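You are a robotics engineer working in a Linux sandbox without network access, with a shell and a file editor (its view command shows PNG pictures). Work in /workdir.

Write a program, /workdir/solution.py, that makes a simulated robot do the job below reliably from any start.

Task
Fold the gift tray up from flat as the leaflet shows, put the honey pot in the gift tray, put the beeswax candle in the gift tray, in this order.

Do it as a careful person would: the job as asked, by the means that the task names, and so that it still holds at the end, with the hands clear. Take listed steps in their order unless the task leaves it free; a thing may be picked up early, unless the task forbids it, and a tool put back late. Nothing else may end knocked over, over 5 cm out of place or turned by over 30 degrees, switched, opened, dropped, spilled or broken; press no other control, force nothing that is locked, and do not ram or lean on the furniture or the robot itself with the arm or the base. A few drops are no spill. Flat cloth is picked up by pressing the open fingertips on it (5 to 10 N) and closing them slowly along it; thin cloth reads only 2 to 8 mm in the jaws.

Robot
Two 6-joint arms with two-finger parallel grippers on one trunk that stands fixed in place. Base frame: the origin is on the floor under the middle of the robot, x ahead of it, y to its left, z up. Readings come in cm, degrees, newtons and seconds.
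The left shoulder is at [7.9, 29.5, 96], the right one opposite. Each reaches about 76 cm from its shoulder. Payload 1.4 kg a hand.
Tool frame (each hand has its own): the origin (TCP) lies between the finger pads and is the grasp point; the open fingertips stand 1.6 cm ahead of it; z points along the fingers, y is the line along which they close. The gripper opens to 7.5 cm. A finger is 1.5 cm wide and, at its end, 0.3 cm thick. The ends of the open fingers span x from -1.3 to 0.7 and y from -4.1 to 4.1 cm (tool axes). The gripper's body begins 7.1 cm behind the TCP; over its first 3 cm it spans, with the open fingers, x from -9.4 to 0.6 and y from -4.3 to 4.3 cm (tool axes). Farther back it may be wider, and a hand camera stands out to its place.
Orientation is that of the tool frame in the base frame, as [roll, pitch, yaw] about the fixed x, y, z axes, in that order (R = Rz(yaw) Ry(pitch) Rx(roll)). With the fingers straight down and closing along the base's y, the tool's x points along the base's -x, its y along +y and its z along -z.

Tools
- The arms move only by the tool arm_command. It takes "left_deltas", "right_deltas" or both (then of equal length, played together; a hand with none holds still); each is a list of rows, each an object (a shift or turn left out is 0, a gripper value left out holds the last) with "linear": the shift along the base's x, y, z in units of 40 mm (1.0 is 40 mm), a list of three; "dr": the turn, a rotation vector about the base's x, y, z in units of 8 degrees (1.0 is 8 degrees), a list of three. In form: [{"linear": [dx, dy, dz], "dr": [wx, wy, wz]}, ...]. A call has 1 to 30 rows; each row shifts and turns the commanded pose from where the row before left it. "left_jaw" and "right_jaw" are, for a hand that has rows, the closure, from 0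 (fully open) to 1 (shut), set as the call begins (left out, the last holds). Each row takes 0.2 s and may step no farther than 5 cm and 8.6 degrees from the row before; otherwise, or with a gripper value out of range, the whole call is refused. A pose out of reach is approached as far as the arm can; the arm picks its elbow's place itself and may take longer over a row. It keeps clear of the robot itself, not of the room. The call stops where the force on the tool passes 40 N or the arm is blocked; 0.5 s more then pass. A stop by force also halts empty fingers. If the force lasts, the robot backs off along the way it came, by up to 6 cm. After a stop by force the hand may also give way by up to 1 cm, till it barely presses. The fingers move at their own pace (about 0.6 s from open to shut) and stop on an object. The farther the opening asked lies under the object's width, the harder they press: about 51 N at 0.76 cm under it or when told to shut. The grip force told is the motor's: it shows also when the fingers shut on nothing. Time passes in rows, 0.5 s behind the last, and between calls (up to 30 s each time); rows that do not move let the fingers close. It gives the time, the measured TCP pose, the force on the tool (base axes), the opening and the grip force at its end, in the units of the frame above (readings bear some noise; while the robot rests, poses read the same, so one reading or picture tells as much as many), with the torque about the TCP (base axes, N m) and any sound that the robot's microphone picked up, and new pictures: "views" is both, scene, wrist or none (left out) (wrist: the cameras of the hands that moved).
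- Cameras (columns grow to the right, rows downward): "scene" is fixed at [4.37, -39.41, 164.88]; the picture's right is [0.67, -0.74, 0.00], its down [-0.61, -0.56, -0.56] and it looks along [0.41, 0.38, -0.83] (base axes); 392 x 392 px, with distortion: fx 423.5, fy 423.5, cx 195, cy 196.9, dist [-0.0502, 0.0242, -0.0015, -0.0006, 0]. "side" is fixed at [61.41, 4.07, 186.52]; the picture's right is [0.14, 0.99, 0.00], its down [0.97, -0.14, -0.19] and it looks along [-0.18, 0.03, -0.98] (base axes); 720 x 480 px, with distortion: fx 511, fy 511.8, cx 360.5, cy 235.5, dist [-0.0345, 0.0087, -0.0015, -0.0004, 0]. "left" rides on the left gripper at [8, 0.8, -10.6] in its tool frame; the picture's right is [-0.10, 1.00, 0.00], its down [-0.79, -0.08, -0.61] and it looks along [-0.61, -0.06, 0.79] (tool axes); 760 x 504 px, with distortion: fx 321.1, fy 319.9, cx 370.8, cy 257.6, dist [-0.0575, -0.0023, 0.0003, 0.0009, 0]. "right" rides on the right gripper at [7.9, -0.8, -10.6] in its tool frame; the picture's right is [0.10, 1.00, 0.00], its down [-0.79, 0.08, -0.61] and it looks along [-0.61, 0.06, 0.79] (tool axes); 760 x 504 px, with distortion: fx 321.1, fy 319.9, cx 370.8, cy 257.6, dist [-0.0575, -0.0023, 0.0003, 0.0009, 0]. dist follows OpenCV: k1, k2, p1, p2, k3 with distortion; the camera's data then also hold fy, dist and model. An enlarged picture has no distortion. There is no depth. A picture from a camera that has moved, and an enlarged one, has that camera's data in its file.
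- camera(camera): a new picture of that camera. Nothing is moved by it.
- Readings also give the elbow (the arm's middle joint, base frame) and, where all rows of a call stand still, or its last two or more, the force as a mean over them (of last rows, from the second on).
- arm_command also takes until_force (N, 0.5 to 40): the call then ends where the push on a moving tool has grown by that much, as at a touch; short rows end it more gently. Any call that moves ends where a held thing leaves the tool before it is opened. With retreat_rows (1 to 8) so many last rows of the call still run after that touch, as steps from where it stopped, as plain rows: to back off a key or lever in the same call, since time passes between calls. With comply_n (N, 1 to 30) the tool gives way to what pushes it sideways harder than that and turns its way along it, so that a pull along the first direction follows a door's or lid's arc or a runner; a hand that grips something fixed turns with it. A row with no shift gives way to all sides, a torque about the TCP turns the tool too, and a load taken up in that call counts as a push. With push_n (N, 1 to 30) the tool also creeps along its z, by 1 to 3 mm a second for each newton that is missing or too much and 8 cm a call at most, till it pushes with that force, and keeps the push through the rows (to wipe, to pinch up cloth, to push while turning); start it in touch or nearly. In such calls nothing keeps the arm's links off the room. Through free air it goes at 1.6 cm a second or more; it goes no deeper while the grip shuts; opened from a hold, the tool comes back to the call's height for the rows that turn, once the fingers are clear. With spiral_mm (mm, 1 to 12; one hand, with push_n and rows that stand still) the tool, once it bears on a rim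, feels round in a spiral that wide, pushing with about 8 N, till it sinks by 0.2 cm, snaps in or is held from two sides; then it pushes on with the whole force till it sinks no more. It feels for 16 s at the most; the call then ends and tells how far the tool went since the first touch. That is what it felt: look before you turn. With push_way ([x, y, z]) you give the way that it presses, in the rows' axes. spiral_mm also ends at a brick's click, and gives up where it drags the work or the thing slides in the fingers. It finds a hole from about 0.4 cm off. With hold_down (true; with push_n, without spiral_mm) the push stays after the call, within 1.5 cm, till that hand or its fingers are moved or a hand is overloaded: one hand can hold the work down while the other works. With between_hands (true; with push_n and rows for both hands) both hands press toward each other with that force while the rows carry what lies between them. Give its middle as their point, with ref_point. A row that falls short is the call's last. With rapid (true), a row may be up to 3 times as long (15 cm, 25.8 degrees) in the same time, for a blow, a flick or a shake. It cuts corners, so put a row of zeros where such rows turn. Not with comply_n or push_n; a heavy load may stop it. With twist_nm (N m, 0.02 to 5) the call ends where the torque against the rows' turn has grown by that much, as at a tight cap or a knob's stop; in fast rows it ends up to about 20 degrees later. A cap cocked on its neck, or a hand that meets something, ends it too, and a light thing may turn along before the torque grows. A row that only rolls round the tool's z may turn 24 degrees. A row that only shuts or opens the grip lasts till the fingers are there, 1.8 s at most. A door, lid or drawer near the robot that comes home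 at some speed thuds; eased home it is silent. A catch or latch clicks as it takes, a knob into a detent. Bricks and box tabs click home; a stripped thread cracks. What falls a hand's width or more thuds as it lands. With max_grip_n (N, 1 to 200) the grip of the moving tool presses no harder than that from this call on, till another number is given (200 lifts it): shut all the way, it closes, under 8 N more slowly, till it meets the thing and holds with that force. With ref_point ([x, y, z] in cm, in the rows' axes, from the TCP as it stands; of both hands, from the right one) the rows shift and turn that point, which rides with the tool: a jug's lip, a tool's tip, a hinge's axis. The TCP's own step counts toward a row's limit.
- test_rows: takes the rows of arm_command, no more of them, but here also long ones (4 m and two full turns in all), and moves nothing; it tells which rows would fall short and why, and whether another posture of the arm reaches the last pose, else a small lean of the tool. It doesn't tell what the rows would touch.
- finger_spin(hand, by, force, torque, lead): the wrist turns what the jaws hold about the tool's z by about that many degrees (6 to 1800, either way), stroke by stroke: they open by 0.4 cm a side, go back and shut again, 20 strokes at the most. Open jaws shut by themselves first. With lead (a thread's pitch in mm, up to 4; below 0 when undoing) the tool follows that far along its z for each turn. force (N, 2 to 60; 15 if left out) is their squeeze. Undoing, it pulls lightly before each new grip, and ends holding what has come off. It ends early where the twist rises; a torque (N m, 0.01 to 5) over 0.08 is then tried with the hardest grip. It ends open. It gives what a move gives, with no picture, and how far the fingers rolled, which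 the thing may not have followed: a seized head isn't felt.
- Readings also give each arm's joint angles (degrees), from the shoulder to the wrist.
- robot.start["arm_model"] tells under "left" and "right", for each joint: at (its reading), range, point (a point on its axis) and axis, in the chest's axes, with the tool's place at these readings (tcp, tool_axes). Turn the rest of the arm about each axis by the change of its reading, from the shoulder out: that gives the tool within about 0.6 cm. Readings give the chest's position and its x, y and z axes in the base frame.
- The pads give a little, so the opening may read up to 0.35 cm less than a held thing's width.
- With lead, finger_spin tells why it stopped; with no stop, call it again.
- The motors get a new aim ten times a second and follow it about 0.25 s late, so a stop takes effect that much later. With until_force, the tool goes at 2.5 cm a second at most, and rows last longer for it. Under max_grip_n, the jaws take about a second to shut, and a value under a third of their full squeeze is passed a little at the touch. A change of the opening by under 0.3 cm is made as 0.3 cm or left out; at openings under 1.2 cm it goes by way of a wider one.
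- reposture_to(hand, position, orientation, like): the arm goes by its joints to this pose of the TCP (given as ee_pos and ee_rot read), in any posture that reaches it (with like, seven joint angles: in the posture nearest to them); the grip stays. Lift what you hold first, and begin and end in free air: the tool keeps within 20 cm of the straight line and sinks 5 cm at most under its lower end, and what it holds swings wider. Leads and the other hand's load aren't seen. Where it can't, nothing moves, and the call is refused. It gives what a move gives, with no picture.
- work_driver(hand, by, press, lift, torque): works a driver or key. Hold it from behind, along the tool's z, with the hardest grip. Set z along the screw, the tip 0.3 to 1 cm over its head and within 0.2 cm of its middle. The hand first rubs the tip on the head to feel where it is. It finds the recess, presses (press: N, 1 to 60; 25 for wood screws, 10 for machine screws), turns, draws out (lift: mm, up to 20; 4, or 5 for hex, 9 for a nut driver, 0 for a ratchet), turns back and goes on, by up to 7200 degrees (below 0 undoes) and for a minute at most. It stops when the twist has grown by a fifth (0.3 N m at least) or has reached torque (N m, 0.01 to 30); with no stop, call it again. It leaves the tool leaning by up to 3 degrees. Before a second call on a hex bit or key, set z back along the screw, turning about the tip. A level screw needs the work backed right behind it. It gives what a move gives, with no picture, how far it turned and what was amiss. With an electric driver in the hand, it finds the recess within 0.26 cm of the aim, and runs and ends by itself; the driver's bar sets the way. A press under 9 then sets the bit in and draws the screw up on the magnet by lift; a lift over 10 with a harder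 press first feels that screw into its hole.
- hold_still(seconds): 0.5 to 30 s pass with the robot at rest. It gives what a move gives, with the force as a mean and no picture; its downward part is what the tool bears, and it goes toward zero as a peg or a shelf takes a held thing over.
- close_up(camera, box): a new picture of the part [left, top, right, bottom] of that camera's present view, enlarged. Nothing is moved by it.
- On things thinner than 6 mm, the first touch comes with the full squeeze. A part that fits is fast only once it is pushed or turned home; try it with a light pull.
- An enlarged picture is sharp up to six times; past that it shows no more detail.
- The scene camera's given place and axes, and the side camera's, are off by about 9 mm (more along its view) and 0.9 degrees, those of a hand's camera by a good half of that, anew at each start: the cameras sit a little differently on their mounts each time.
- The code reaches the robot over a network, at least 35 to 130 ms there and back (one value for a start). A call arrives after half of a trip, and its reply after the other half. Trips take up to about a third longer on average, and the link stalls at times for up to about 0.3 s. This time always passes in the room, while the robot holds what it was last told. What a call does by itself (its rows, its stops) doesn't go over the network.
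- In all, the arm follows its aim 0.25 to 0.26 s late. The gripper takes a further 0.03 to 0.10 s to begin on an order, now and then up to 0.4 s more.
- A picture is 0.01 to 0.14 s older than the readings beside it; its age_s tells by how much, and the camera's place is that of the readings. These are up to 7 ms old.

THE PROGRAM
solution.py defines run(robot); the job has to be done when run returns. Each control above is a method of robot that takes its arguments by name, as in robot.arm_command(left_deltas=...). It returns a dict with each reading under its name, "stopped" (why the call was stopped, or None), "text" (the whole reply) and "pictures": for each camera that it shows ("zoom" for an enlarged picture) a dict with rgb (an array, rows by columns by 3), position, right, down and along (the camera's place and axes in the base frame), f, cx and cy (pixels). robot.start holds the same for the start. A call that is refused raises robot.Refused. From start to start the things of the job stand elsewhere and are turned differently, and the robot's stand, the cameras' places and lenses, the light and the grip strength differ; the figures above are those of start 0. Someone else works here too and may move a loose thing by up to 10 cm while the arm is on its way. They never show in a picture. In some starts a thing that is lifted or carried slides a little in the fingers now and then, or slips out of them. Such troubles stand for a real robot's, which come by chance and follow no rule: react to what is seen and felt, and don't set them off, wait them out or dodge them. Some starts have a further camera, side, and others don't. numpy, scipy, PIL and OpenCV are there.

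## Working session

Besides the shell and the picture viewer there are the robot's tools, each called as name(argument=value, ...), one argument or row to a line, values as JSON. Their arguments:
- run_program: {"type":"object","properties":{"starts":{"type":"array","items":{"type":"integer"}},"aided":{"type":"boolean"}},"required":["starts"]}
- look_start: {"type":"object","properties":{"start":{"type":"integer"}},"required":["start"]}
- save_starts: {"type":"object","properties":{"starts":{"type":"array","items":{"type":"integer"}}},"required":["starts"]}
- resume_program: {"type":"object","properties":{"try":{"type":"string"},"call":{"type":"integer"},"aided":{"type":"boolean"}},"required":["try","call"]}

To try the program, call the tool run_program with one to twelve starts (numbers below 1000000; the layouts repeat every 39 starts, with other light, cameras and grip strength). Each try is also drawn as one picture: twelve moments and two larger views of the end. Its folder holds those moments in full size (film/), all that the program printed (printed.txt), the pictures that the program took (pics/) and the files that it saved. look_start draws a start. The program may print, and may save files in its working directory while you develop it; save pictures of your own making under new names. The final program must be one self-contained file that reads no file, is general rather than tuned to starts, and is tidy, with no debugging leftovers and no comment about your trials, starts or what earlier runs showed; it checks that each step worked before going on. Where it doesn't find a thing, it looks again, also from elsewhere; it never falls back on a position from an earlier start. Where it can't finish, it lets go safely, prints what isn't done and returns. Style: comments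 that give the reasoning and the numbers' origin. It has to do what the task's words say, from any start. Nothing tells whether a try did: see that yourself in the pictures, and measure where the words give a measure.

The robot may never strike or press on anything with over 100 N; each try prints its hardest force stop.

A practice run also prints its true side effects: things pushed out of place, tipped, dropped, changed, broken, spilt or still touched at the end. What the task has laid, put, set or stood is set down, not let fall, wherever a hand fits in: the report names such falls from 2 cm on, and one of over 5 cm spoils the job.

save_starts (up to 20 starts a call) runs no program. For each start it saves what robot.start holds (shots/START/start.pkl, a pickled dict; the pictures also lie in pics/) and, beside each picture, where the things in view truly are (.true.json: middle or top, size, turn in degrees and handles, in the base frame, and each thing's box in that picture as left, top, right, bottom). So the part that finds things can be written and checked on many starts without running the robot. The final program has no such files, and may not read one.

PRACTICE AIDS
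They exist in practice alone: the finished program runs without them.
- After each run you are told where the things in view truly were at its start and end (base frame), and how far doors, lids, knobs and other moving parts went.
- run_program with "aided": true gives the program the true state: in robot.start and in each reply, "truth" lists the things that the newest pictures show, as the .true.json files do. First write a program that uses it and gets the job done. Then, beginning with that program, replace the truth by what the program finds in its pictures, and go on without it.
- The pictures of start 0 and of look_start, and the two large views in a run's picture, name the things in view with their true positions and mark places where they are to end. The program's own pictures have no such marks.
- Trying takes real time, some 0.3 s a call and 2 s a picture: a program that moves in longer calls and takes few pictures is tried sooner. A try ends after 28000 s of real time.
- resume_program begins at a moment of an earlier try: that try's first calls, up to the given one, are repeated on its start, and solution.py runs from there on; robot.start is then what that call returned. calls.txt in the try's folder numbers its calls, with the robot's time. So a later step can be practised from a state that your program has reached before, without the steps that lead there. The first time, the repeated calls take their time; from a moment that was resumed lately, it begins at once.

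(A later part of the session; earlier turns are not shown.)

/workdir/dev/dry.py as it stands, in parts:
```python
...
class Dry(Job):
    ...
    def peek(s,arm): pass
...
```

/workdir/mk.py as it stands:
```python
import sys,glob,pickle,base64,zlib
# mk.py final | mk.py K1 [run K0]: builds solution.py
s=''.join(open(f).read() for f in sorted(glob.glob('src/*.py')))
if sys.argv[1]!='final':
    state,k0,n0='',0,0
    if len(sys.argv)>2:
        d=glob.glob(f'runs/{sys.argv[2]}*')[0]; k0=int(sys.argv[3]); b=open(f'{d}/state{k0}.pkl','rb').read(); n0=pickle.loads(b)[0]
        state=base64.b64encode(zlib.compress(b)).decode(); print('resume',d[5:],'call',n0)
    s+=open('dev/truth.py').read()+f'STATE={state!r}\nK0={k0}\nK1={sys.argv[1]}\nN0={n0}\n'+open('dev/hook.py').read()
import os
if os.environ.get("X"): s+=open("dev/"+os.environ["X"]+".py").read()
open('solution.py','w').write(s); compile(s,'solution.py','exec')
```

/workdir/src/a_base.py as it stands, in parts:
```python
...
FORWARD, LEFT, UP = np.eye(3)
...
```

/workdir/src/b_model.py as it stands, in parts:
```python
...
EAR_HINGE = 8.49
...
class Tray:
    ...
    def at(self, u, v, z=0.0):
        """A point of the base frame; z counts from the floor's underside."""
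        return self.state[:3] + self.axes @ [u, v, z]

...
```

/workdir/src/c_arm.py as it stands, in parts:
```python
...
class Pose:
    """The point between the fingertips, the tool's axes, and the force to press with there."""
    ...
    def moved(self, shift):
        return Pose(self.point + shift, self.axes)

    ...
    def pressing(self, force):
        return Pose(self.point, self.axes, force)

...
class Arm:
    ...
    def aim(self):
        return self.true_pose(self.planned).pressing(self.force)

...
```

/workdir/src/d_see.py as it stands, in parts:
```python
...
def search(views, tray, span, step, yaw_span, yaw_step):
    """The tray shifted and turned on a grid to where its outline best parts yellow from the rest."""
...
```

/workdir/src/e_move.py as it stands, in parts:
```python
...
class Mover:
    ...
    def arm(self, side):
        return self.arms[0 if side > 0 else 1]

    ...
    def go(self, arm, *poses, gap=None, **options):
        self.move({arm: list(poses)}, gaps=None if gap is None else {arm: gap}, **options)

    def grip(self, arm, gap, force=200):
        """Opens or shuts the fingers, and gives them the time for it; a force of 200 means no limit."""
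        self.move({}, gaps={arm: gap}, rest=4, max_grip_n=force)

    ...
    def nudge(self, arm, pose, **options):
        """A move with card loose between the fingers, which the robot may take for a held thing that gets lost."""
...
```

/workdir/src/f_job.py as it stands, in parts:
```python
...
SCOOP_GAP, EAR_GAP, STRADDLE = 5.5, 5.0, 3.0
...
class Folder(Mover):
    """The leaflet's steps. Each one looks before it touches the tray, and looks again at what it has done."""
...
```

```bash
cd /workdir && ls runs | tail -8; R=$(ls -d runs/053_start5*); sed -n '/=== step 19 /,/=== step 20 /p' $R/out.txt | cut -c1-260 | head -120; cat dev/hook.py
```

```text
052_start26
052_start5
053_start0
053_start14
053_start16
053_start26
053_start29
053_start5
=== step 19 call 356 t570
>>> roll_end [1]
   test right (row 7: the arm would meet the robot's body; short by 3.1 cm and 6.0 d
   choose roll an end 1583 best 1.1 took 0.9 [] l cam-180 tilt0 way0 r cam137 tilt21 way90
359 t576 pin:1457 l 35.6,22.4,11.0 off 0.2,0.2,-0.4 0° gap 0.0
359 t576 pin:1457 r 33.8,-0.9,8.1 off -0.5,-0.4,-0.3 1° gap 0.0
361 fit205 l ok 188/222 m6 (35.6,2.5,-0.0) y90.3 W78/84 E84/85/84/82 O31/1/2/31/2/2
361 fit206 r ok 158/172 m4 (35.6,2.5,0.0) y90.3 W78/84 E84/85/85/82 O31/1/2/31/2/2
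362 t578 press:886 r 33.8,-0.8,1.4 off -0.2,-0.2,0.0 1° gap 0.0
363 t582 press:889 r 33.8,-0.8,0.6 off -0.3,-0.6,-0.0 2° gap 0.0 F [  0.   0. -11.]
364 fit207 l ok 147/192 m13 (35.8,2.4,-0.0) y91.0 W78/84 E84/85/85/82 O31/1/3/31/2/3 | T (36.3,2.5,0.0) y90.0 W78/90 E85/85/84/84 O30/1/1/26/1/1
365 t585 insist:905 l 35.4,21.8,4.8 off 0.1,0.1,-0.1 0° gap 0.0 F [-0. -0.  1.]
366 t587 insist:905 l 35.5,19.3,5.3 off -0.1,1.4,-0.4 2° gap 0.0 F [-0. -0.  1.]
367 t588 insist:905 l 35.5,17.3,6.8 off -0.5,0.4,-0.0 2° gap 0.0 F [-0. -2.  1.]
368 t590 insist:905 l 35.6,15.4,7.5 off -0.1,-0.1,0.6 1° gap 0.0 F [ 0. -3.  1.]
369 t591 insist:905 l 35.6,15.2,6.5 off 0.7,-0.5,0.2 2° gap 4.96 F [ 1. -3.  1.]
370 t593 insist:905 l 35.6,13.7,6.5 off 0.5,-0.3,0.2 2° gap 4.96 F [-0. -2.  0.]
371 t594 insist:905 l 35.6,11.3,6.2 off 0.2,0.7,-0.0 0° gap 4.92 F [-1. -2.  0.]
372 t596 insist:905 l 35.7,9.4,5.0 off -0.2,-0.1,0.3 1° gap 4.96 F [-1. -2.  0.]
373 t598 insist:905 l 35.7,9.3,3.9 off -0.2,-0.4,0.7 2° gap 4.55 F [-1. -2. -0.]
374 t599 insist:905 l 35.7,9.5,2.8 off -0.2,-0.4,0.6 2° gap 3.89 1N F [-1. -2. -1.]
375 t600 insist:905 l 35.7,9.7,1.8 off -0.2,-0.3,0.4 2° gap 3.4 1N F [-1. -1. -2.]
376 t601 insist:905 l 35.7,9.9,0.9 off 0.0,-0.1,0.1 1° gap 2.81 2N F [-0. -1. -2.]
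377 t603 insist:905 l 35.6,10.2,0.8 off 0.2,0.1,-0.1 0° gap 2.0 2N F [-0. -1. -3.]
378 t604 seat_tabs:1577 l 35.6,10.8,0.9 off 0.3,0.1,-0.3 1° gap 0.85 50N
379 t605 seat_tabs:1578 l 35.6,10.8,0.9 off 0.4,0.1,-0.3 1° gap 0.85 50N
380 t607 seat_tabs:1580 l 35.6,10.8,0.9 off 0.4,0.1,-0.3 1° gap 0.93 8N
381 t610 seat_tabs:1581 l 35.6,10.8,0.4 off 0.3,0.1,-0.0 0° gap 0.93 8N F [  0.   0. -11.]
382 t611 seat_tabs:1582 l 35.9,10.9,0.3 off 0.2,0.0,0.2 0° gap 0.93 8N
383 t613 seat_tabs:1585 l 35.9,10.9,0.3 off 0.2,-0.0,0.2 0° gap 1.41
384 t614 seat_tabs:1577 l 35.6,10.8,1.9 off 0.5,-0.1,-0.7 0° gap 1.41
385 t615 seat_tabs:1578 l 35.6,10.8,1.9 off 0.5,-0.0,-0.7 0° gap 0.81 50N
386 t617 seat_tabs:1580 l 35.6,10.8,1.9 off 0.5,0.0,-0.7 0° gap 0.89 8N
387 t620 seat_tabs:1581 l 35.6,10.8,1.4 off 0.5,-0.0,-0.8 1° gap 0.93 9N F [  0.   0. -11.]
388 t621 seat_tabs:1582 l 36.1,10.8,0.6 off 0.1,0.0,0.1 0° gap 0.89 9N
389 t623 seat_tabs:1585 l 36.1,10.8,0.6 off 0.2,-0.1,-0.0 0° gap 1.41
390 t623 seat_tabs:1577 l 35.6,10.8,1.4 off 0.3,0.0,-0.6 0° gap 1.41
391 t625 seat_tabs:1578 l 35.6,10.8,1.4 off 0.2,0.0,-0.6 0° gap 0.81 50N
392 t626 seat_tabs:1580 l 35.6,10.8,1.4 off 0.2,0.0,-0.6 0° gap 0.89 8N
393 t630 seat_tabs:1581 l 35.6,10.8,0.9 off 0.2,-0.0,-0.4 0° gap 0.93 9N F [  0.   0. -11.]
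394 t631 seat_tabs:1582 l 35.9,10.8,0.4 off 0.2,0.1,0.1 0° gap 0.89 9N
395 t632 seat_tabs:1585 l 35.9,10.8,0.4 off 0.5,-0.1,0.1 1° gap 1.41
396 t634 seat_tabs:1586 l 35.9,10.8,0.4 off 0.5,-0.1,0.1 1° gap 3.0
397 t636 seat_tabs:1587 l 35.6,10.8,8.4 off 0.3,0.2,-0.5 0° gap 3.0
398 t638 unpin:1467 r 33.8,-1.3,7.8 off 0.2,0.2,-0.2 0° gap 0.0
399 t640 review:1161 l 34.8,16.5,20.6 off 0.3,0.2,-0.3 1° gap 3.0
399 t640 review:1161 r 34.8,-11.8,20.6 off -0.0,0.0,-0.3 1° gap 0.0
401 fit208 l ok 139/206 m6 (36.1,2.4,-0.0) y91.8 W81/84 E84/85/85/82 O90/90/90/27/1/1 | T (36.5,2.4,0.0) y91.0 W82/86 E86/82/85/86 O52/37/71/26/1/1
401 fit209 r ok 166/183 m5 (36.1,2.3,0.0) y91.7 W81/85 E83/83/84/84 O90/90/90/26/0/1
401 fit210 l ok 155/181 m6 (36.1,2.5,0.0) y91.7 W81/85 E84/85/85/82 O49/50/56/27/1/1
401 fit211 r ok 183/240 m6 (36.1,2.4,0.0) y91.6 W81/85 E83/83/84/83 O50/50/57/26/0/1
401 fit212 l ok 156/181 m8 (36.0,2.4,-0.0) y91.8 W81/84 E83/85/85/82 O52/62/38/27/1/1
401 fit213 r ok 181/239 m6 (36.1,2.4,0.0) y91.7 W81/85 E83/83/84/83 O51/62/41/26/0/1
401 fit214 l ok 149/223 m6 (36.0,2.4,-0.0) y91.9 W81/84 E83/85/85/82 O52/34/6/27/1/1
401 fit215 r ok 173/250 m6 (36.0,2.3,0.0) y91.8 W81/85 E83/83/84/83 O52/34/7/26/0/1
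401 fit216 l ok 143/252 m6 (36.1,2.4,-0.0) y91.6 W81/85 E84/85/85/82 O36/1/3/27/1/2
401 fit217 r ok 171/250 m6 (36.1,2.3,0.0) y91.5 W81/85 E83/83/84/84 O39/1/3/26/0/1
   notice h [39.1 35.9] T[39.8, 35.5, 77.2] b [ 40.5 -23.1] T[40.5, -22.9, 76.7] 0.0s
<<< (36.1,2.4,0.0) y91.6 W81/85 E83/83/84/83 O50/50/57/26/0/1 | T (36.5,2.4,0.0) y91.0 W82/86 E86/82/85/86 O52/37/71/26/1/1 edge 17.5
=== step 20 call 401 t640

# ======== development hook
import pickle,time,traceback,base64,zlib
from PIL import Image
OUT=open('out.txt','w'); LOG=[]
def say(*a): print(*a,file=OUT,flush=True)
class Proxy:
    def __init__(s,robot): s._r=robot; s.start=robot.start; s.Refused=robot.Refused; s.n=N0; s.truth=robot.start.get('truth'); s.clock=robot.start.get('clock',0); s.log('start',{},robot.start)
    def log(s,name,kw,r):
        d={k:v for k,v in r.items() if k!='pictures'}
        d['cams']={c:{a:b for a,b in p.items() if a!='rgb'} for c,p in r.get('pictures',{}).items()}
        for c,p in r.get('pictures',{}).items(): Image.fromarray(p['rgb']).save(f'p{s.n:03d}_{c}.png',compress_level=1)
        d['call']=name; d['kw']=kw; d['n']=s.n; s.last=r
        if r.get('pictures') and 'truth' in r: s.truth=r['truth']
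        s.clock=r.get('clock',s.clock); LOG.append(d)
        with open('log.pkl','ab') as f: pickle.dump(d,f)
    def __getattr__(s,name):
        def f(**kw):
            try: r=getattr(s._r,name)(**kw)
            except s.Refused as e: say('REFUSED',name,e); raise
            s.n+=1; s.log(name,kw,r)
            if name=='test_rows' and 'short' in r['text']: say('   test',r['text'][:5],r['text'][r['text'].find('('):][:70])
            x=[f'{k}={v}' for k,v in r.items() if ('reach' in k or 'heard' in k or k=='stopped') and v]
            if x: say('   !!',s.n,x)
            return r
        return f
def st(t):
    f=lambda k:'/'.join('%d'%round(t[h]) if t[h]==t[h] else '?' for h in HINGES if h[0] in k)
    s=t.state; return (f'({s[0]:.1f},{s[1]:.1f},{s[2]-74:.1f}) l{np.round(s[3])+0:.0f},{np.round(s[4])+0:.0f} y{s[5]:.1f} W{f("wall")} E{f("ear")} O{f(("outer","top","inner"))}').replace(' E0/0/0/0','').replace(' O0/0/0/0/0/0','').replace(' l0,0','').replace(' W0/0','')
def install(job):
    P=job.robot; fit0=Tracker.fit; move0=Mover.move; choose0=Mover.choose
    def fit(self,arm,view,joints,*a,**k):
        pre=pickle.dumps(([x.__dict__ for x in self.arms],self.tray.state,self.spread,arm.name,joints,a,k,{x:y for x,y in view.__dict__.items() if np.size(y)<20}))
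        ok=fit0(self,arm,view,joints,*a,**k); fit.n+=1
        open(f'f{fit.n:03d}.pkl','wb').write(pre); Image.fromarray(view.rgb).save(f'f{fit.n:03d}.png',compress_level=1)
        Image.fromarray(draw(view,self.tray)).save(f'o{fit.n:03d}.jpg',quality=85)
        T=st(true_tray(P.truth,self.tray)) if P.truth else ''
        say(f'{P.n} fit{fit.n}',arm.name[0],'ok' if ok else 'BAD','%d/%d m%.0f'%(self.quality[1],self.quality[0],self.quality[2]),st(self.tray),*(['| T',T] if T!=fit.T else [])); fit.T=T
        return ok
    fit.n=0; fit.T=''; Tracker.fit=fit
    def move(self,paths,*a,**k):
        try: return move0(self,paths,*a,**k)
        finally:
            who=traceback.extract_stack(limit=6); who=[w for w in who[:-1] if w.name not in('go','grip','travel','pinch','nudge')][-1]
            for arm in {**paths,**(k.get('gaps') or {})}:
                e=inverse(arm.side,*arm.sent)[0]-arm.measured
                say(f'{P.n} t{P.clock:.0f} {who.name}:{who.lineno}',arm.name[0],','.join('%.1f'%x for x in arm.aim.point-[0,0,74]),'off',','.join('%.1f'%x for x in arm.pose.point-arm.aim.point),'%.0f°'%length(turn_vector(arm.pose.axes@arm.aim.axes.T)),'gap',arm.gap,*(['%.0fN'%P.last[arm.name+'_finger_force']] if arm.gap>0.5 and P.last.get(arm.name+'_finger_force',0)>1 else []),*(['F',np.round(arm.force)] if arm.force.any() else []))
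                with open('lag.pkl','ab') as f: pickle.dump((arm.name,arm.planned,arm.way,e,arm.force,k.get('pace',1),k.get('rest',0),who.name,who.lineno),f)
    Mover.move=move
    def choose(self,options,what,*a,**k):
        options=list(options); r=choose0(self,options,what,*a,**k); sc=[o[0] for o in options if o[1] is r[0]]
        say('   choose',what,len(options),'best %.1f took %.1f'%(max(o[0] for o in options),sc[0]),[x for x in r[1:] if isinstance(x,(tuple,int,float))],*[f'{arm.name[0]} cam{angle_of(*p[-1].axes[:2,0]):.0f} tilt{np.degrees(np.arccos(-p[-1].axes[2,2])):.0f} way{angle_of(*p[-1].axes[:2,2]):.0f}' for arm,p in r[0].items()]); return r
    Mover.choose=choose
    notice0=Mover.notice
    def notice(self,*a,**k):
        t=time.time(); r=notice0(self,*a,**k); T={t['name']:t.get('centre') for t in P.truth or []}
        say('   notice',*[f"{n[0]}{'' if n in r else '?'} {f[:2]} T{T.get(n)}" for n,f in self.things.items()],'%.1fs'%(time.time()-t)); return r
    Mover.notice=notice
    def peek(self,arm):
        self.robot.camera(camera=self.other(arm).name)
        ends=[self.tray.local(arm.pose.point+k*arm.gap/2*arm.pose.axes[:,1]) for k in (1,-1)]
        say('   peek',P.n,'tips',*['%.1f,%.1f,%.1f'%tuple(x) for x in sorted(ends,key=lambda x:abs(x[0]))],st(true_tray(P.truth,self.tray)).replace('nan','?') if P.truth else '')
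    Mover.peek=peek
def checkpoint(job,k):
    d={a:b for a,b in job.__dict__.items() if a!='robot'}
    open(f'state{k}.pkl','wb').write(pickle.dumps((job.robot.n,flat(d)))); say(f'=== step {k} call {job.robot.n} t{job.robot.clock:.0f}')
def flat(d):
    T=d['tracker']; r={k:v for k,v in d.items() if k not in('arms','tracker','tray')}
    return dict(rest=r,arms=[a.__dict__ for a in d['arms']],tray=T.tray.state,spread=T.spread)
def run(robot):
    P=Proxy(robot)
    if STATE:
        s=pickle.loads(zlib.decompress(base64.b64decode(STATE)))[1]; job=Job.__new__(Job); job.robot=P; job.__dict__.update(presses={1:0,-1:0},clicked=set(),placed={},variety=1.0,dice=np.random.default_rng(0),outcomes=[{}]); job.arms=[Arm.__new__(Arm) for _ in range(2)]
        for a,d in zip(job.arms,s['arms']): a.__dict__.update(d)
        job.tracker=Tracker(job.arms); job.tray=job.tracker.tray; job.tray.state[:]=s['tray']; job.tracker.spread=s['spread']; job.__dict__.update(s['rest']); job.placed=job.placed or {}
    else: job=Job(P)
    install(job)
    attempt0=Job.attempt; count=[K0]
    class Done(Exception): pass
    def attempt(self,action,*args):
        rev=action.__name__=='review'
        if not rev:
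            checkpoint(job,count[0])
            if count[0]>=K1: raise Done
            count[0]+=1; tag=[x for x in args if isinstance(x,(int,str))]; say('>>>',action.__name__,tag)
        def f(*a):
            try: action(*a)
            except Failed as e:
                w=[x for x in traceback.extract_tb(e.__traceback__) if x.name not in('f','move','go','nudge','grip')]
                say('FAILED',e,*[f'{x.name}:{x.lineno}' for x in w]); raise
        f.__name__=action.__name__
        r=attempt0(self,f,*args)
        if rev and r or job.edge is None: say('<<<',st(job.tray),'| T',st(true_tray(P.truth,job.tray)) if P.truth else '','edge %.1f'%(job.edge or 0))
        return r
    Job.attempt=attempt
    try: job.work(); checkpoint(job,count[0]); print('finished after',count[0],'steps'); say('FINISHED')
    except Done: print('reached step',count[0])
    except Exception as e:
        say(traceback.format_exc()); print('GAVE UP in step',count[0]-1,e)
```

```bash
cd /workdir && for s in 29 16 0; do R=$(ls -d runs/053_start$s); k=$(./sum.sh 053 $s | grep -m1 roll_end | cut -d@ -f1); echo "#### $s $k"; sed -n "/=== step $k /,/=== step $((k+1)) /p" $R/out.txt | cut -c1-200 | grep -v "review\|^... fit2.. r\|notice" | head -42; done
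```

```text
#### 29 15
=== step 15 call 270 t477
>>> roll_end [1]
   choose roll an end 1350 best 1.2 took 1.2 [] l cam-180 tilt0 way0 r cam177 tilt28 way30
272 t484 pin:1457 l 41.3,19.3,11.0 off -0.4,0.1,-0.2 1° gap 0.0
272 t484 pin:1457 r 39.2,-5.4,8.2 off -0.8,-0.5,-0.5 1° gap 0.0
274 fit184 l ok 186/225 m6 (41.5,-0.6,0.0) y90.6 W82/84 E83/86/84/82 O31/2/2/31/1/2
274 fit185 r ok 212/240 m3 (41.5,-0.5,0.0) y90.5 W82/84 E83/86/84/82 O31/2/2/31/2/2
275 t486 press:886 r 39.2,-5.3,1.5 off -0.6,-0.3,-0.4 1° gap 0.0
276 t489 press:889 r 39.2,-5.3,0.7 off -0.8,-0.6,-0.1 1° gap 0.0 F [  0.   0. -11.]
277 fit186 l ok 151/176 m1 (41.5,-0.4,0.0) y90.7 W82/84 E83/86/84/82 O31/2/2/31/2/2 | T (40.4,-0.3,0.1) y90.0 W82/85 E85/85/84/84 O32/1/1/32/1/1
278 t493 insist:905 l 41.2,19.1,4.8 off 0.3,-0.0,0.1 1° gap 0.0 F [ 0. -0.  0.]
279 t494 insist:905 l 41.2,16.6,5.3 off 0.5,1.0,-0.1 2° gap 0.0 F [ 0. -0.  0.]
280 t496 insist:905 l 41.3,14.6,6.8 off 0.1,0.8,0.1 2° gap 0.0 F [-1. -1.  0.]
281 t498 insist:905 l 41.3,12.6,7.5 off -0.0,0.1,0.9 1° gap 0.0 F [-1. -2.  0.]
282 t499 insist:905 l 41.3,12.5,6.6 off -0.5,-0.2,-0.1 1° gap 4.97 F [-1. -3. -1.]
283 t501 insist:905 l 41.3,11.0,6.6 off -0.4,-0.3,-0.1 1° gap 4.97 F [ 0. -2. -1.]
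284 t502 insist:905 l 41.3,8.6,6.3 off -0.2,0.9,0.1 1° gap 4.94 F [ 1. -2. -1.]
285 t504 insist:905 l 41.4,6.7,5.1 off 0.5,-0.7,0.6 2° gap 4.97 F [ 1. -3. -1.]
286 t505 insist:905 l 41.4,6.5,3.9 off 0.5,-0.7,0.9 2° gap 4.48 F [ 0. -2. -2.]
287 t507 insist:905 l 41.4,6.8,2.9 off 0.4,-0.6,0.6 2° gap 3.89 F [-0. -1. -3.]
288 t508 insist:905 l 41.4,7.0,1.8 off -0.3,-0.4,-0.2 1° gap 3.51 F [-1. -1. -4.]
289 t510 insist:905 l 41.4,7.2,0.9 off -0.2,-0.0,-0.3 0° gap 3.05 F [-1. -0. -3.]
290 t511 insist:905 l 41.4,7.5,0.8 off -0.2,-0.0,-0.3 0° gap 2.27 F [-0. -0. -3.]
291 t512 seat_tabs:1577 l 41.3,8.1,0.9 off -0.1,-0.2,-0.3 1° gap 0.84 57N
292 t513 seat_tabs:1578 l 41.3,8.1,0.9 off -0.1,-0.2,-0.3 0° gap 0.84 57N
293 t515 seat_tabs:1580 l 41.3,8.1,0.9 off -0.1,-0.2,-0.3 0° gap 0.92 10N
294 t518 seat_tabs:1581 l 41.3,8.1,0.4 off -0.1,-0.1,-0.1 0° gap 0.92 5N F [  0.   0. -11.]
295 t519 seat_tabs:1582 l 41.2,8.0,0.3 off -0.1,-0.3,0.1 0° gap 0.92 5N
296 t521 seat_tabs:1585 l 41.2,8.0,0.3 off -0.2,-0.1,0.2 0° gap 1.43
297 t522 seat_tabs:1577 l 41.3,8.1,1.9 off 0.0,-0.1,-0.7 1° gap 1.43
298 t523 seat_tabs:1578 l 41.3,8.1,1.9 off 0.0,-0.1,-0.6 0° gap 0.84 58N
299 t525 seat_tabs:1580 l 41.3,8.1,1.9 off 0.0,-0.1,-0.6 0° gap 0.89 10N
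300 t528 seat_tabs:1581 l 41.3,8.1,1.4 off 0.0,-0.1,-0.9 0° gap 0.92 6N F [  0.   0. -11.]
301 t529 seat_tabs:1582 l 41.4,8.0,0.6 off -0.1,-0.2,0.1 0° gap 0.92 5N
302 t531 seat_tabs:1585 l 41.4,8.0,0.6 off -0.1,-0.3,-0.0 0° gap 1.43
303 t532 seat_tabs:1577 l 41.3,8.1,1.4 off -0.1,-0.2,-0.8 0° gap 1.43
304 t533 seat_tabs:1578 l 41.3,8.1,1.4 off -0.1,-0.2,-0.7 0° gap 0.84 57N
305 t534 seat_tabs:1580 l 41.3,8.1,1.4 off -0.1,-0.1,-0.7 0° gap 0.89 10N
306 t538 seat_tabs:1581 l 41.3,8.1,0.9 off -0.0,-0.1,-0.5 0° gap 0.92 10N F [  0.   0. -11.]
307 t539 seat_tabs:1582 l 41.3,8.0,0.5 off -0.0,-0.1,0.1 0° gap 0.89 10N
308 t540 seat_tabs:1585 l 41.3,8.0,0.5 off 0.0,-0.3,0.0 1° gap 1.4
309 t542 seat_tabs:1586 l 41.3,8.0,0.5 off -0.0,0.4,0.0 1° gap 3.0
#### 16 19
=== step 19 call 379 t604
>>> roll_end [1]
   test right (row 7: the arm would meet the robot's body; short by 0.6 cm and 1.0 d
   test right (row 7: the arm would meet the robot's body; short by 5.9 cm and 11.0 
   choose roll an end 1520 best 1.1 took 0.8 [] l cam179 tilt0 way0 r cam-85 tilt35 way60
383 t614 pin:1457 l 35.3,22.1,11.0 off -0.2,-0.0,-0.3 0° gap 0.0
383 t614 pin:1457 r 33.7,-1.2,8.3 off -0.3,-0.7,-0.3 1° gap 0.0
385 fit248 l ok 180/231 m4 (35.0,2.2,0.0) y89.2 W87/84 E84/85/85/83 O32/2/2/32/1/2
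386 t617 press:886 r 33.7,-1.1,1.6 off -0.2,-0.7,-0.2 1° gap 0.0
387 t620 press:889 r 33.7,-1.1,0.8 off -0.6,-1.3,-0.3 2° gap 0.0 F [  0.   0. -11.]
388 fit250 l ok 157/213 m1 (35.1,2.4,0.0) y89.3 W87/84 E84/85/85/83 O32/2/2/31/1/2 | T (34.0,2.6,0.0) y89.0 W86/85 E86/85/85/84 O32/1/1/32/1/1
389 t623 insist:905 l 35.3,21.9,4.8 off 0.1,-0.0,-0.0 0° gap 0.0 F [ 0. -0.  0.]
390 t625 insist:905 l 35.3,19.4,5.3 off -0.1,0.8,-0.4 2° gap 0.0 F [ 0. -0.  0.]
391 t627 insist:905 l 35.2,17.4,6.8 off -0.1,0.7,0.1 2° gap 0.0 F [ 0. -1.  1.]
392 t629 insist:905 l 35.2,15.4,7.5 off -0.2,-0.0,0.8 0° gap 0.0 F [ 0. -2.  1.]
393 t630 insist:905 l 35.2,15.2,6.6 off 0.4,-0.2,-0.1 1° gap 4.96 F [ 1. -2. -0.]
394 t631 insist:905 l 35.2,13.7,6.6 off 0.4,-0.2,-0.0 1° gap 4.96 F [ 0. -2. -0.]
395 t633 insist:905 l 35.2,11.3,6.3 off 0.3,0.8,-0.1 1° gap 4.94 F [-0. -1. -0.]
396 t635 insist:905 l 35.1,9.4,5.1 off -0.2,-0.5,0.3 1° gap 4.98 F [-1. -2.  0.]
397 t636 insist:905 l 35.1,9.3,4.0 off -0.3,-0.4,0.5 1° gap 4.46 F [-1. -2. -0.]
398 t637 insist:905 l 35.1,9.5,2.9 off -0.2,-0.4,0.6 1° gap 3.89 F [-0. -1. -1.]
399 t639 insist:905 l 35.1,9.7,1.8 off -0.2,-0.3,0.3 1° gap 3.5 1N F [ 0. -1. -2.]
400 t640 insist:905 l 35.1,10.0,0.9 off 0.3,-0.2,-0.2 1° gap 3.04 F [ 0. -0. -2.]
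401 t641 insist:905 l 35.1,10.3,0.8 off 0.3,-0.0,-0.2 1° gap 2.16 7N F [-0.  0. -2.]
402 t643 seat_tabs:1577 l 35.2,10.9,0.9 off 0.4,-0.0,-0.3 1° gap 0.83 53N
403 t644 seat_tabs:1578 l 35.2,10.9,0.9 off 0.4,-0.0,-0.3 1° gap 0.83 53N
404 t646 seat_tabs:1580 l 35.2,10.9,0.9 off 0.4,-0.0,-0.3 1° gap 0.91 9N
   !! 405 ['heard=click, click']
405 t649 seat_tabs:1581 l 35.2,10.9,0.4 off 0.3,0.1,-0.1 1° gap 0.91 4N F [  0.   0. -11.]
406 t650 seat_tabs:1582 l 35.5,10.9,0.3 off -0.0,-0.1,-0.0 0° gap 0.91 4N
407 t652 seat_tabs:1586 l 35.5,10.9,0.3 off -0.1,0.8,0.1 1° gap 3.01
408 t653 seat_tabs:1587 l 35.2,10.9,7.9 off 0.2,0.1,-0.3 0° gap 3.02
409 t655 unpin:1467 r 33.1,-2.4,8.0 off 0.6,-0.2,0.3 1° gap 0.0
410 t660 roll_end:1569 r 34.1,-11.7,20.7 off -0.1,-0.5,-0.2 1° gap 0.0
411 t662 level_top:1595 l 35.1,10.4,8.1 off -0.2,-0.1,-0.0 1° gap 0.0
412 t663 press:886 l 35.1,10.4,6.4 off -0.0,-0.1,-0.1 0° gap 0.0
413 t668 press:889 l 35.1,10.4,5.6 off -0.1,-0.2,0.0 1° gap 0.0 F [  0.   0. -17.]
414 t669 level_top:1597 l 35.1,10.4,8.6 off -0.1,0.1,-0.4 0° gap 0.0
417 fit251 l ok 149/185 m11 (35.1,2.4,0.0) y89.5 W88/88 E89/85/89/84 O92/90/90/30/2/3 | T (34.0,2.6,0.0) y89.0 W88/88 E90/85/90/84 O89/92/87/32/1/1
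417 fit253 l ok 143/187 m10 (35.1,2.5,0.0) y89.3 W88/88 E89/85/89/84 O53/54/58/30/2/3
417 fit255 l ok 151/183 m15 (35.1,2.4,0.0) y89.4 W88/88 E89/85/89/84 O68/62/38/30/2/3
417 fit257 l ok 147/206 m15 (35.1,2.4,0.0) y89.4 W88/88 E89/85/89/84 O67/24/0/30/2/3
#### 0 15
=== step 15 call 268 t474
>>> roll_end [1]
   choose roll an end 1720 best 1.2 took 1.2 [] r cam-179 tilt0 way0 l cam-129 tilt35 way0
270 t481 pin:1457 r 35.3,-15.8,11.0 off -0.2,0.0,-0.1 0° gap 0.0
270 t481 pin:1457 l 35.5,9.5,8.2 off -0.3,0.3,-0.7 1° gap 0.0
272 fit172 l ok 143/151 m5 (34.9,4.1,0.0) y-89.1 W84/84 E83/85/86/84 O32/0/2/32/1/2
272 fit173 r ok 187/219 m3 (34.9,4.0,0.0) y-89.2 W84/84 E83/85/85/84 O32/0/2/32/1/2
273 t484 press:886 l 35.5,9.3,1.5 off -0.1,0.3,-0.4 1° gap 0.0
274 t487 press:889 l 35.5,9.3,0.7 off -0.6,0.6,-0.4 1° gap 0.0 F [  0.   0. -11.]
275 fit174 r ok 144/190 m1 (34.9,3.9,0.0) y-89.1 W84/84 E83/85/85/84 O31/0/2/32/1/2
276 t490 insist:905 r 35.3,-15.6,4.8 off 0.0,0.0,-0.1 0° gap 0.0 F [0. 0. 0.]
277 t492 insist:905 r 35.2,-13.1,5.3 off 0.2,-1.0,-0.3 1° gap 0.0 F [ 0. -0.  0.]
278 t494 insist:905 r 35.2,-11.1,6.8 off -0.0,-0.9,0.0 2° gap 0.0 F [-0.  1.  1.]
279 t496 insist:905 r 35.2,-9.1,7.5 off -0.1,-1.0,0.4 2° gap 0.0 F [0. 2. 1.]
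280 t497 insist:905 r 35.2,-8.9,6.6 off 0.4,0.8,0.4 2° gap 4.97 F [0. 4. 0.]
281 t498 insist:905 r 35.1,-7.4,6.6 off 0.3,0.7,0.3 2° gap 4.97 F [-0.  3. -0.]
282 t500 insist:905 r 35.1,-5.0,6.3 off 0.3,-0.2,0.0 1° gap 4.94 F [-1.  2. -1.]
283 t502 insist:905 r 35.1,-3.1,5.1 off -0.1,0.2,0.1 0° gap 4.97 F [-1.  2. -1.]
284 t503 insist:905 r 35.1,-3.0,3.9 off -0.2,0.5,0.7 2° gap 4.47 F [-1.  2. -1.]
285 t504 insist:905 r 35.1,-3.3,2.9 off -0.3,0.4,0.6 1° gap 3.87 F [-1.  1. -2.]
286 t505 insist:905 r 35.1,-3.5,1.8 off -0.4,0.3,0.2 1° gap 3.41 F [-0.  1. -3.]
287 t506 insist:905 r 35.1,-3.7,0.9 off -0.1,0.1,-0.1 0° gap 2.91 1N F [ 0.  0. -3.]
   !! 288 ['stopped=stopped in row 2 (right hand): the held thing left the tool; the commanded pose is now the measured one']
288 t508 insist:905 r 35.0,-3.9,0.9 off 0.0,0.0,0.0 0° gap 2.21 3N
289 t512 insist:905 l 35.5,9.4,0.7 off -0.5,0.5,-0.3 1° gap 0.0 F [  0.   0. -11.]
290 t513 insist:905 r 35.1,-4.0,0.8 off 0.1,0.1,0.1 0° gap 2.21 3N F [ 0.  0. -3.]
291 t514 seat_tabs:1577 r 35.1,-4.6,0.9 off 0.1,0.0,-0.0 0° gap 0.86 30N
292 t516 seat_tabs:1578 r 35.1,-4.6,0.9 off 0.1,0.0,-0.0 0° gap 0.86 30N
293 t517 seat_tabs:1580 r 35.1,-4.6,0.9 off 0.1,0.0,-0.0 0° gap 0.86 30N
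294 t521 seat_tabs:1581 r 35.1,-4.6,0.4 off 0.0,-0.1,0.2 0° gap 0.86 30N F [  0.   0. -11.]
295 t522 seat_tabs:1582 r 35.1,-4.7,0.6 off 0.1,0.1,0.3 0° gap 0.86 30N
296 t523 seat_tabs:1585 r 35.1,-4.7,0.6 off 0.0,0.1,0.3 0° gap 1.38
297 t524 seat_tabs:1577 r 35.1,-4.6,1.9 off -0.1,0.0,-0.7 0° gap 1.38 1N
298 t526 seat_tabs:1578 r 35.1,-4.6,1.9 off -0.0,-0.1,-0.6 1° gap 0.83 50N
299 t527 seat_tabs:1580 r 35.1,-4.6,1.9 off -0.1,-0.1,-0.6 1° gap 0.91 9N
300 t531 seat_tabs:1581 r 35.1,-4.6,1.4 off -0.0,-0.0,-0.6 0° gap 0.91 9N F [  0.   0. -11.]
301 t531 seat_tabs:1582 r 35.1,-4.6,0.9 off -0.0,0.1,0.1 0° gap 0.91 9N
302 t533 seat_tabs:1585 r 35.1,-4.6,0.9 off -0.0,0.1,0.1 0° gap 1.43
303 t534 seat_tabs:1577 r 35.1,-4.6,1.4 off -0.2,-0.1,-0.3 0° gap 1.43
304 t536 seat_tabs:1578 r 35.1,-4.6,1.4 off -0.2,-0.0,-0.2 0° gap 0.86 50N
305 t537 seat_tabs:1580 r 35.1,-4.6,1.4 off -0.2,-0.0,-0.2 0° gap 0.91 8N
   !! 306 ['heard=click, click']
```

```bash
cd /workdir && cat sum.sh; for R in runs/05[0-3]_start*; do echo "## $R"; grep -E "^(>>>|<<<)|heard" $R/out.txt | python3 -c "
import sys,re
out=[];cur=''
for l in sys.stdin:
    if l.startswith('>>>'): cur=l.split()[1][:6]+''.join(l.split()[2:]).replace('[','').replace(']','')
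    elif 'heard' in l: cur+='*' if 'click' in l else ''
    else:
        m=re.search(r'\| T.*? W(\S+)',l)
        if m and not cur.startswith(('slide','first','second','put')): out.append(cur+' '+m.group(1))
print(' | '.join(out))
"; done
```

```text
#!/bin/bash
# sum.sh run [start]: one line for each step
for d in /workdir/runs/$1_start${2:-*}; do echo "## ${d##*/}"; python3 - $d <<'P'
import sys,re
line=''
for l in open(sys.argv[1]+'/out.txt'):
    l=l.rstrip()
    if l.startswith('==='): p=l.split(); k=f'{p[2]}@{p[4]}'
    elif l.startswith('>>>'): line=k+' '+re.sub(r"[\[\]',]",'',l[4:])
    elif l.startswith('FAILED'): line+=' **'+l[7:130]+'**'
    elif '!!' in l: line+=' click' if 'click' in l else ' (left)' if 'left the tool' in l else ' ['+l.split('[',1)[1][1:60]+']'
    elif l.startswith('<<<'):
        e,t=l[4:].split('| T'); t=t.split('edge')[0]
        E=re.findall(r'[WEO][-\d/?]+',e); T=re.findall(r'[WEO][-\d/?]+',t)
        kind={'first_wall':'W','second_wall':'W','set_wall':'WE','fold_ear':'E','raise_end':'EO','roll_end':'WO','turn_across':'W'}.get(line.split()[1],'')
        pos=re.sub(r',-?0\.[01]\)',')',e.split(' W')[0].split(' E')[0].split(' O')[0]) if line.split()[1] in('slide','turn_across','survey','roll_end') else ''
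        print(line,pos,*[x for x in E if x[0] in kind],*(['|']+[x for x in T if x[0] in kind] if kind else [])); line=''
    elif l.startswith('FINISHED'): print(l)
    elif re.match(r'[\w<>.]+(Error|Failed|Slipped)',l): print(line,l[:200]); line=''
P
done
## runs/050_start0
turn_a 60/63 | turn_a 60/62 | set_wa1 85/62 | set_wa-1 85/86 | fold_e1,1 85/86 | fold_e1,1 85/86 | fold_e1,1 85/86 | fold_e1,1 85/86 | fold_e1,1 85/86 | fold_e1,1 85/86
## runs/050_start16
turn_a 62/64 | turn_a 60/64 | set_wa1 86/64 | set_wa-1 86/86 | fold_e1,1 86/86 | fold_e1,-1 86/87 | fold_e-1,1 86/87 | fold_e-1,1 86/87 | fold_e-1,1 86/87 | fold_e-1,1 86/87 | fold_e-1,1 86/87 | fold_e-1,1 86/87
## runs/050_start19
turn_a 64/64 | turn_a 63/64 | set_wa1 85/64 | set_wa-1 85/86 | fold_e1,1 86/86 | fold_e1,-1 86/87 | fold_e-1,1 86/87 | fold_e-1,1 86/86 | fold_e-1,-1 86/87 | raise_1 85/86 | raise_-1 85/86 | roll_e1 86/86 | roll_e1* 88/88 | roll_e-1* 89/89
## runs/050_start2
turn_a 62/64 | turn_a 62/64 | set_wa1 86/64 | set_wa-1 86/86 | fold_e1,1 86/86 | fold_e1,-1 86/87 | fold_e-1,1 86/86 | fold_e-1,-1 86/87 | raise_1 86/86 | raise_-1 85/86 | roll_e1* 88/88 | roll_e-1* 89/89
## runs/050_start23

## runs/050_start5

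## runs/051_start23

## runs/052_start0
turn_a 61/63 | turn_a 60/63 | set_wa1 86/63 | set_wa-1 86/85 | fold_e1,1 86/85 | fold_e1,-1 86/85 | fold_e-1,1 86/85 | fold_e-1,-1 86/85 | raise_1 85/85 | raise_-1 85/85 | roll_e1* 88/88 | roll_e-1 88/88 | roll_e-1 88/88 | roll_e-1 88/88 | roll_e-1 88/88 | roll_e-1 88/88 | roll_e-1 88/88
## runs/052_start16

## runs/052_start23
turn_a 63/64 | turn_a 62/64 | set_wa1 80/63 | set_wa-1 80/85 | set_wa1 89/85 | fold_e1,1 89/85 | fold_e1,-1 89/86 | set_wa1 90/85 | fold_e1,1 89/85 | fold_e-1,1 89/85 | fold_e-1,-1 89/86 | raise_1 87/85 | raise_-1 85/85 | roll_e1* 86/88 | raise_-1 89/88 | roll_e-1* 89/89
## runs/052_start25
turn_a 63/64 | turn_a 62/64 | set_wa1 85/64 | set_wa-1 85/86 | fold_e1,1 86/86 | fold_e1,-1 86/86 | fold_e-1,1 86/86 | fold_e-1,-1 86/86 | raise_1 85/86 | raise_-1 84/85 | roll_e1* 88/88 | roll_e-1* 89/89
## runs/052_start26
turn_a 63/64 | turn_a 62/63 | set_wa1 86/63 | set_wa-1 86/87 | fold_e1,1 86/87 | fold_e1,-1 86/87 | fold_e-1,1 86/87 | fold_e-1,-1 86/87 | raise_1 85/86 | raise_-1 85/86 | roll_e1* 87/88 | roll_e-1 87/88 | roll_e-1 87/88 | roll_e-1 87/88 | roll_e-1 87/88 | roll_e-1 87/88 | roll_e-1 87/88
## runs/052_start5

## runs/053_start0
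turn_a 61/63 | turn_a 59/63 | set_wa1 86/63 | set_wa-1 86/85 | fold_e1,1 87/85 | fold_e1,-1 87/85 | fold_e-1,1 87/85 | fold_e-1,-1 87/85 | raise_1 86/83 | raise_-1 86/83 | roll_e1* 88/88 | roll_e-1* 89/89
## runs/053_start14
turn_a 63/64 | turn_a 63/61 | set_wa-1 63/86 | set_wa1 84/86 | fold_e1,1 85/86 | fold_e1,-1 85/86 | fold_e-1,1 86/86 | fold_e-1,-1 86/86 | raise_1 84/86 | raise_-1 83/85 | roll_e1* 88/88 | roll_e-1* 89/89
## runs/053_start16
turn_a 62/64 | turn_a 61/63 | set_wa1 89/63 | set_wa-1 89/86 | fold_e1,1 89/86 | fold_e1,-1 89/86 | fold_e-1,1 89/86 | fold_e-1,-1 89/86 | raise_1 88/86 | raise_-1 87/85 | roll_e1* 88/88 | roll_e-1* 89/89
## runs/053_start26

## runs/053_start29
turn_a 62/63 | turn_a 61/63 | set_wa1 84/63 | set_wa-1 84/86 | fold_e1,1 84/86 | fold_e1,-1 84/86 | fold_e-1,1 85/86 | fold_e-1,-1 85/87 | raise_1 83/86 | raise_-1 82/85 | roll_e1 81/84 | roll_e1 80/84 | roll_e1 68/86 | set_wa1 85/86 | fold_e1,1 85/86 | fold_e1,1 85/86 | fold_e1,1 85/86 | fold_e1,1 85/86 | fold_e1,1 85/86
## runs/053_start5
turn_a 64/63 | turn_a 62/63 | set_wa1 85/63 | set_wa-1 85/86 | fold_e1,1 85/86 | fold_e1,-1 85/86 | fold_e-1,1 86/86 | fold_e-1,-1 86/86 | raise_1 84/86 | raise_-1 83/86 | raise_-1 81/86 | turn_a 80/86 | raise_-1 78/85 | roll_e1 82/86 | raise_-1 80/86 | roll_e1 86/86 | roll_e1 85/86 | roll_e1 86/86 | raise_-1 84/86 | roll_e1 85/86 | raise_-1 83/86 | roll_e1 83/86grep: runs/051_start23/out.txt: No such file or directory
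```

```bash
cd /workdir && cat dev/x3.py | head -40; cat dev/truth.py | head -50; cat > dev/x4.py <<'E'

def seat_tabs(self, arm, e):
    self.peek(arm)
    for height, pinch, push in ((0.9,6,11),(1.9,12,22),(1.9,20,30)):
        pose = Pose(self.tray.at(e * EAR_HINGE, 0, height), arm.aim.axes)
        self.nudge(arm, pose, gap=0 if height < 1 else None)
        self.grip(arm, 0)
        self.peek(arm)
        self.grip(arm, 0, pinch)
        self.nudge(arm, pose.moved(-0.5 * UP).pressing(-push * UP), rest=2)
        self.peek(arm)
        self.nudge(arm, arm.pose)
        if "click" in self.heard:
            break
        self.grip(arm, 1.4)
        self.peek(arm)
    self.grip(arm, STRADDLE)
    self.go(arm, pose.moved(7 * UP), pace=1.5)
Folder.seat_tabs=seat_tabs
E
X=x4 python3 mk.py 16 053_start29 15
```

```text
def seat(self):
    tray=self.tray; e=1; arm=self.arm_at(e); o=self.other(arm)
    def zoom():
        v,j=self.picture(o); o.place_camera(v,o.true_pose(j),o.error)
        px=v.project(np.array([tray.at(e*8.2,s*4.6,z) for s in SIGNS for z in (0,2)])); c=px.mean(0)
        self.robot.close_up(camera=o.name,box=[int(c[0]-60),int(c[1]-60),int(c[0]+60),int(c[1]+60)])
    inward = angle_of(*(-e * tray.axes[:2, 0]))
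    axes=max((pointing(inward+c) for c in (90,-90)),key=lambda a:self.spare(arm,[Pose(tray.at(e*8.5,0,3),a)]))
    P=lambda z,u=8.5,v=0: Pose(tray.at(e*u,v,z),axes)
    self.travel({arm:P(8)},gaps={arm:0.0})
    self.press({arm:P(5.8,7.9)},10); self.peek(arm); zoom()
    for f in (18,24,29):
        self.go(arm,P(5.8,7.9).pressing(-f*UP),rest=2); say(self.robot.last['left_force']); self.peek(arm)
    zoom()
    self.go(arm,arm.pose,P(9)); self.peek(arm)
    self.review()
Job.next_fold=lambda self:(seat,self)
np.set_printoptions(precision=2,suppress=True,linewidth=220)
TN={('wall',-1):'front wall',('wall',1):'back wall'}
for e,en in((-1,'left'),(1,'right')):
    for s,sn in((-1,'front'),(1,'back')): TN['ear',e,s]=f'{en} {sn} ear'
    TN['outer',e]=f'{en} outer wall'; TN['top',e]=f'{en} wall top'; TN['inner',e]=f'{en} inner wall'
def true_tray(truth,like=None):
    """truth as a Tray; with like, in that tray's sense of u (nan where unseen)"""
    T={t['name'].replace('gift tray ',''):t for t in truth}
    g=T.get('gift tray',{'centre':[np.nan]*3,'yaw':np.nan,'tilt':np.nan})
    tr=Tray(np.r_[g['centre'][:2],g['centre'][2]-0.1,g['tilt'],0,g['yaw'],np.full(12,np.nan)]); f=1
    if like is not None:
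        votes=[]
        for h,n in TN.items():
            if n in T and h[0] in('wall','outer'):
                l=like.local(np.array(T[n]['pivot'])); votes.append(np.sign(l[1 if h[0]=='wall' else 0])*h[1])
        if (abs(wrap(g['yaw']-like.yaw))>90 if 'gift tray' in T else sum(votes)<0): f=-1; tr.state[5]=wrap(tr.yaw+180)
    for h,n in TN.items():
        if n in T: tr[(h[0],)+tuple(f*x for x in h[1:])]=T[n]['now']
    return tr
def draw(view,tray,reach=3):
    im=view.rgb.copy(); us,fo,px,nm,sd=match_edges(view,tray,reach)
    P=view.project(edge_points(tray,sd)[0])
    for p,u,f in zip(P,us,fo):
        if u: cv2.circle(im,(int(round(p[0])),int(round(p[1]))),1,(0,255,0) if f else (255,0,0),-1)
    return im
resume 053_start29 call 270
```

resume_program(
  try="053_start29",
  call=270,
  aided=true,
)

```text
start 29: the program ran to its end; ended at 556 s after 55 calls; force stops 0; side effects: none; picture: runs/054_start29/film.png
truly, at the start (base frame, cm): gift tray middle [52.3, 7.9, 74.1], turned -62.0 degrees; honey pot middle [54.6, 38.7, 77.2], turned -115.0 degrees; gift tray inside top [52.7, 8.1, 74.3], turned -62.0 degrees; beeswax candle middle [59.5, -22.4, 76.7], turned -92.0 degrees; gift tray left inner wall middle [44.3, 23.4, 74.1], turned to -0.0 degrees (shut 90.0, open 0.0); gift tray left wall top middle [45.6, 20.8, 74.1], turned to -0.0 degrees (shut 90.0, open 0.0)
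truly, at the end (base frame, cm): gift tray middle [40.7, -0.4, 74.1], turned 89.0 degrees; honey pot middle [54.6, 38.7, 77.2], turned -115.0 degrees; gift tray inside top [40.3, -0.4, 74.3], turned 89.0 degrees; beeswax candle middle [59.5, -22.4, 76.7], turned -92.0 degrees; gift tray right inner wall middle [40.8, 9.3, 79.9], turned to 68.3 degrees (shut 90.0, open 0.0); gift tray right wall top middle [40.8, 11.8, 78.6], turned to 40.3 degrees (shut 90.0, open 0.0); gift tray left inner wall middle [40.5, -16.6, 78.6], turned to 1.2 degrees (shut 90.0, open 0.0); gift tray left wall top middle [40.6, -14.1, 77.0], turned to 1.2 degrees (shut 90.0, open 0.0); gift tray right back ear middle [37.2, 8.3, 77.0], turned to 85.7 degrees (shut 90.0, open 0.0); gift tray left back ear middle [36.9, -9.7, 77.0], turned to 70.7 degrees (shut 90.0, open 0.0); gift tray right outer wall middle [40.8, 10.1, 76.2], turned to 50.9 degrees (shut 90.0, open 0.0); gift tray right front ear middle [44.3, 8.3, 76.9], turned to 84.6 degrees (shut 90.0, open 0.0); gift tray left front ear middle [44.1, -9.2, 76.9], turned to 84.0 degrees (shut 90.0, open 0.0); gift tray left outer wall middle [40.6, -11.5, 75.5], turned to 30.3 degrees (shut 90.0, open 0.0); gift tray back wall middle [34.7, -0.3, 76.8], turned to 81.8 degrees (shut 90.0, open 0.0); gift tray front wall middle [46.6, -0.5, 76.8], turned to 83.8 degrees (shut 90.0, open 0.0)
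truly, parts that move: gift tray left inner wall turns from 90 (shut) to 0 (open) degrees: -0 at the start, -0 to 1.4 on the way, 1.2 at the end; gift tray left wall top turns from 90 (shut) to 0 (open) degrees: -0 at the start, -0 to 1.4 on the way, 1.2 at the end; gift tray left outer wall turns from 90 (shut) to 0 (open) degrees: 0 at the start, -4.8 to 62.6 on the way, 30.3 at the end; gift tray left front ear turns from 90 (shut) to 0 (open) degrees: -0 at the start, -28.5 to 146.6 on the way, 84 at the end; gift tray left back ear turns from 90 (shut) to 0 (open) degrees: 0 at the start, -19.4 to 148.3 on the way, 70.7 at the end; gift tray front wall turns from 90 (shut) to 0 (open) degrees: -0 at the start, -0 to 147.1 on the way, 83.8 at the end; gift tray right front ear turns from 90 (shut) to 0 (open) degrees: -0 at the start, -28.5 to 146.3 on the way, 84.6 at the end; gift tray back wall turns from 90 (shut) to 0 (open) degrees: -0 at the start, -0 to 143.3 on the way, 81.8 at the end
reached step 16
```

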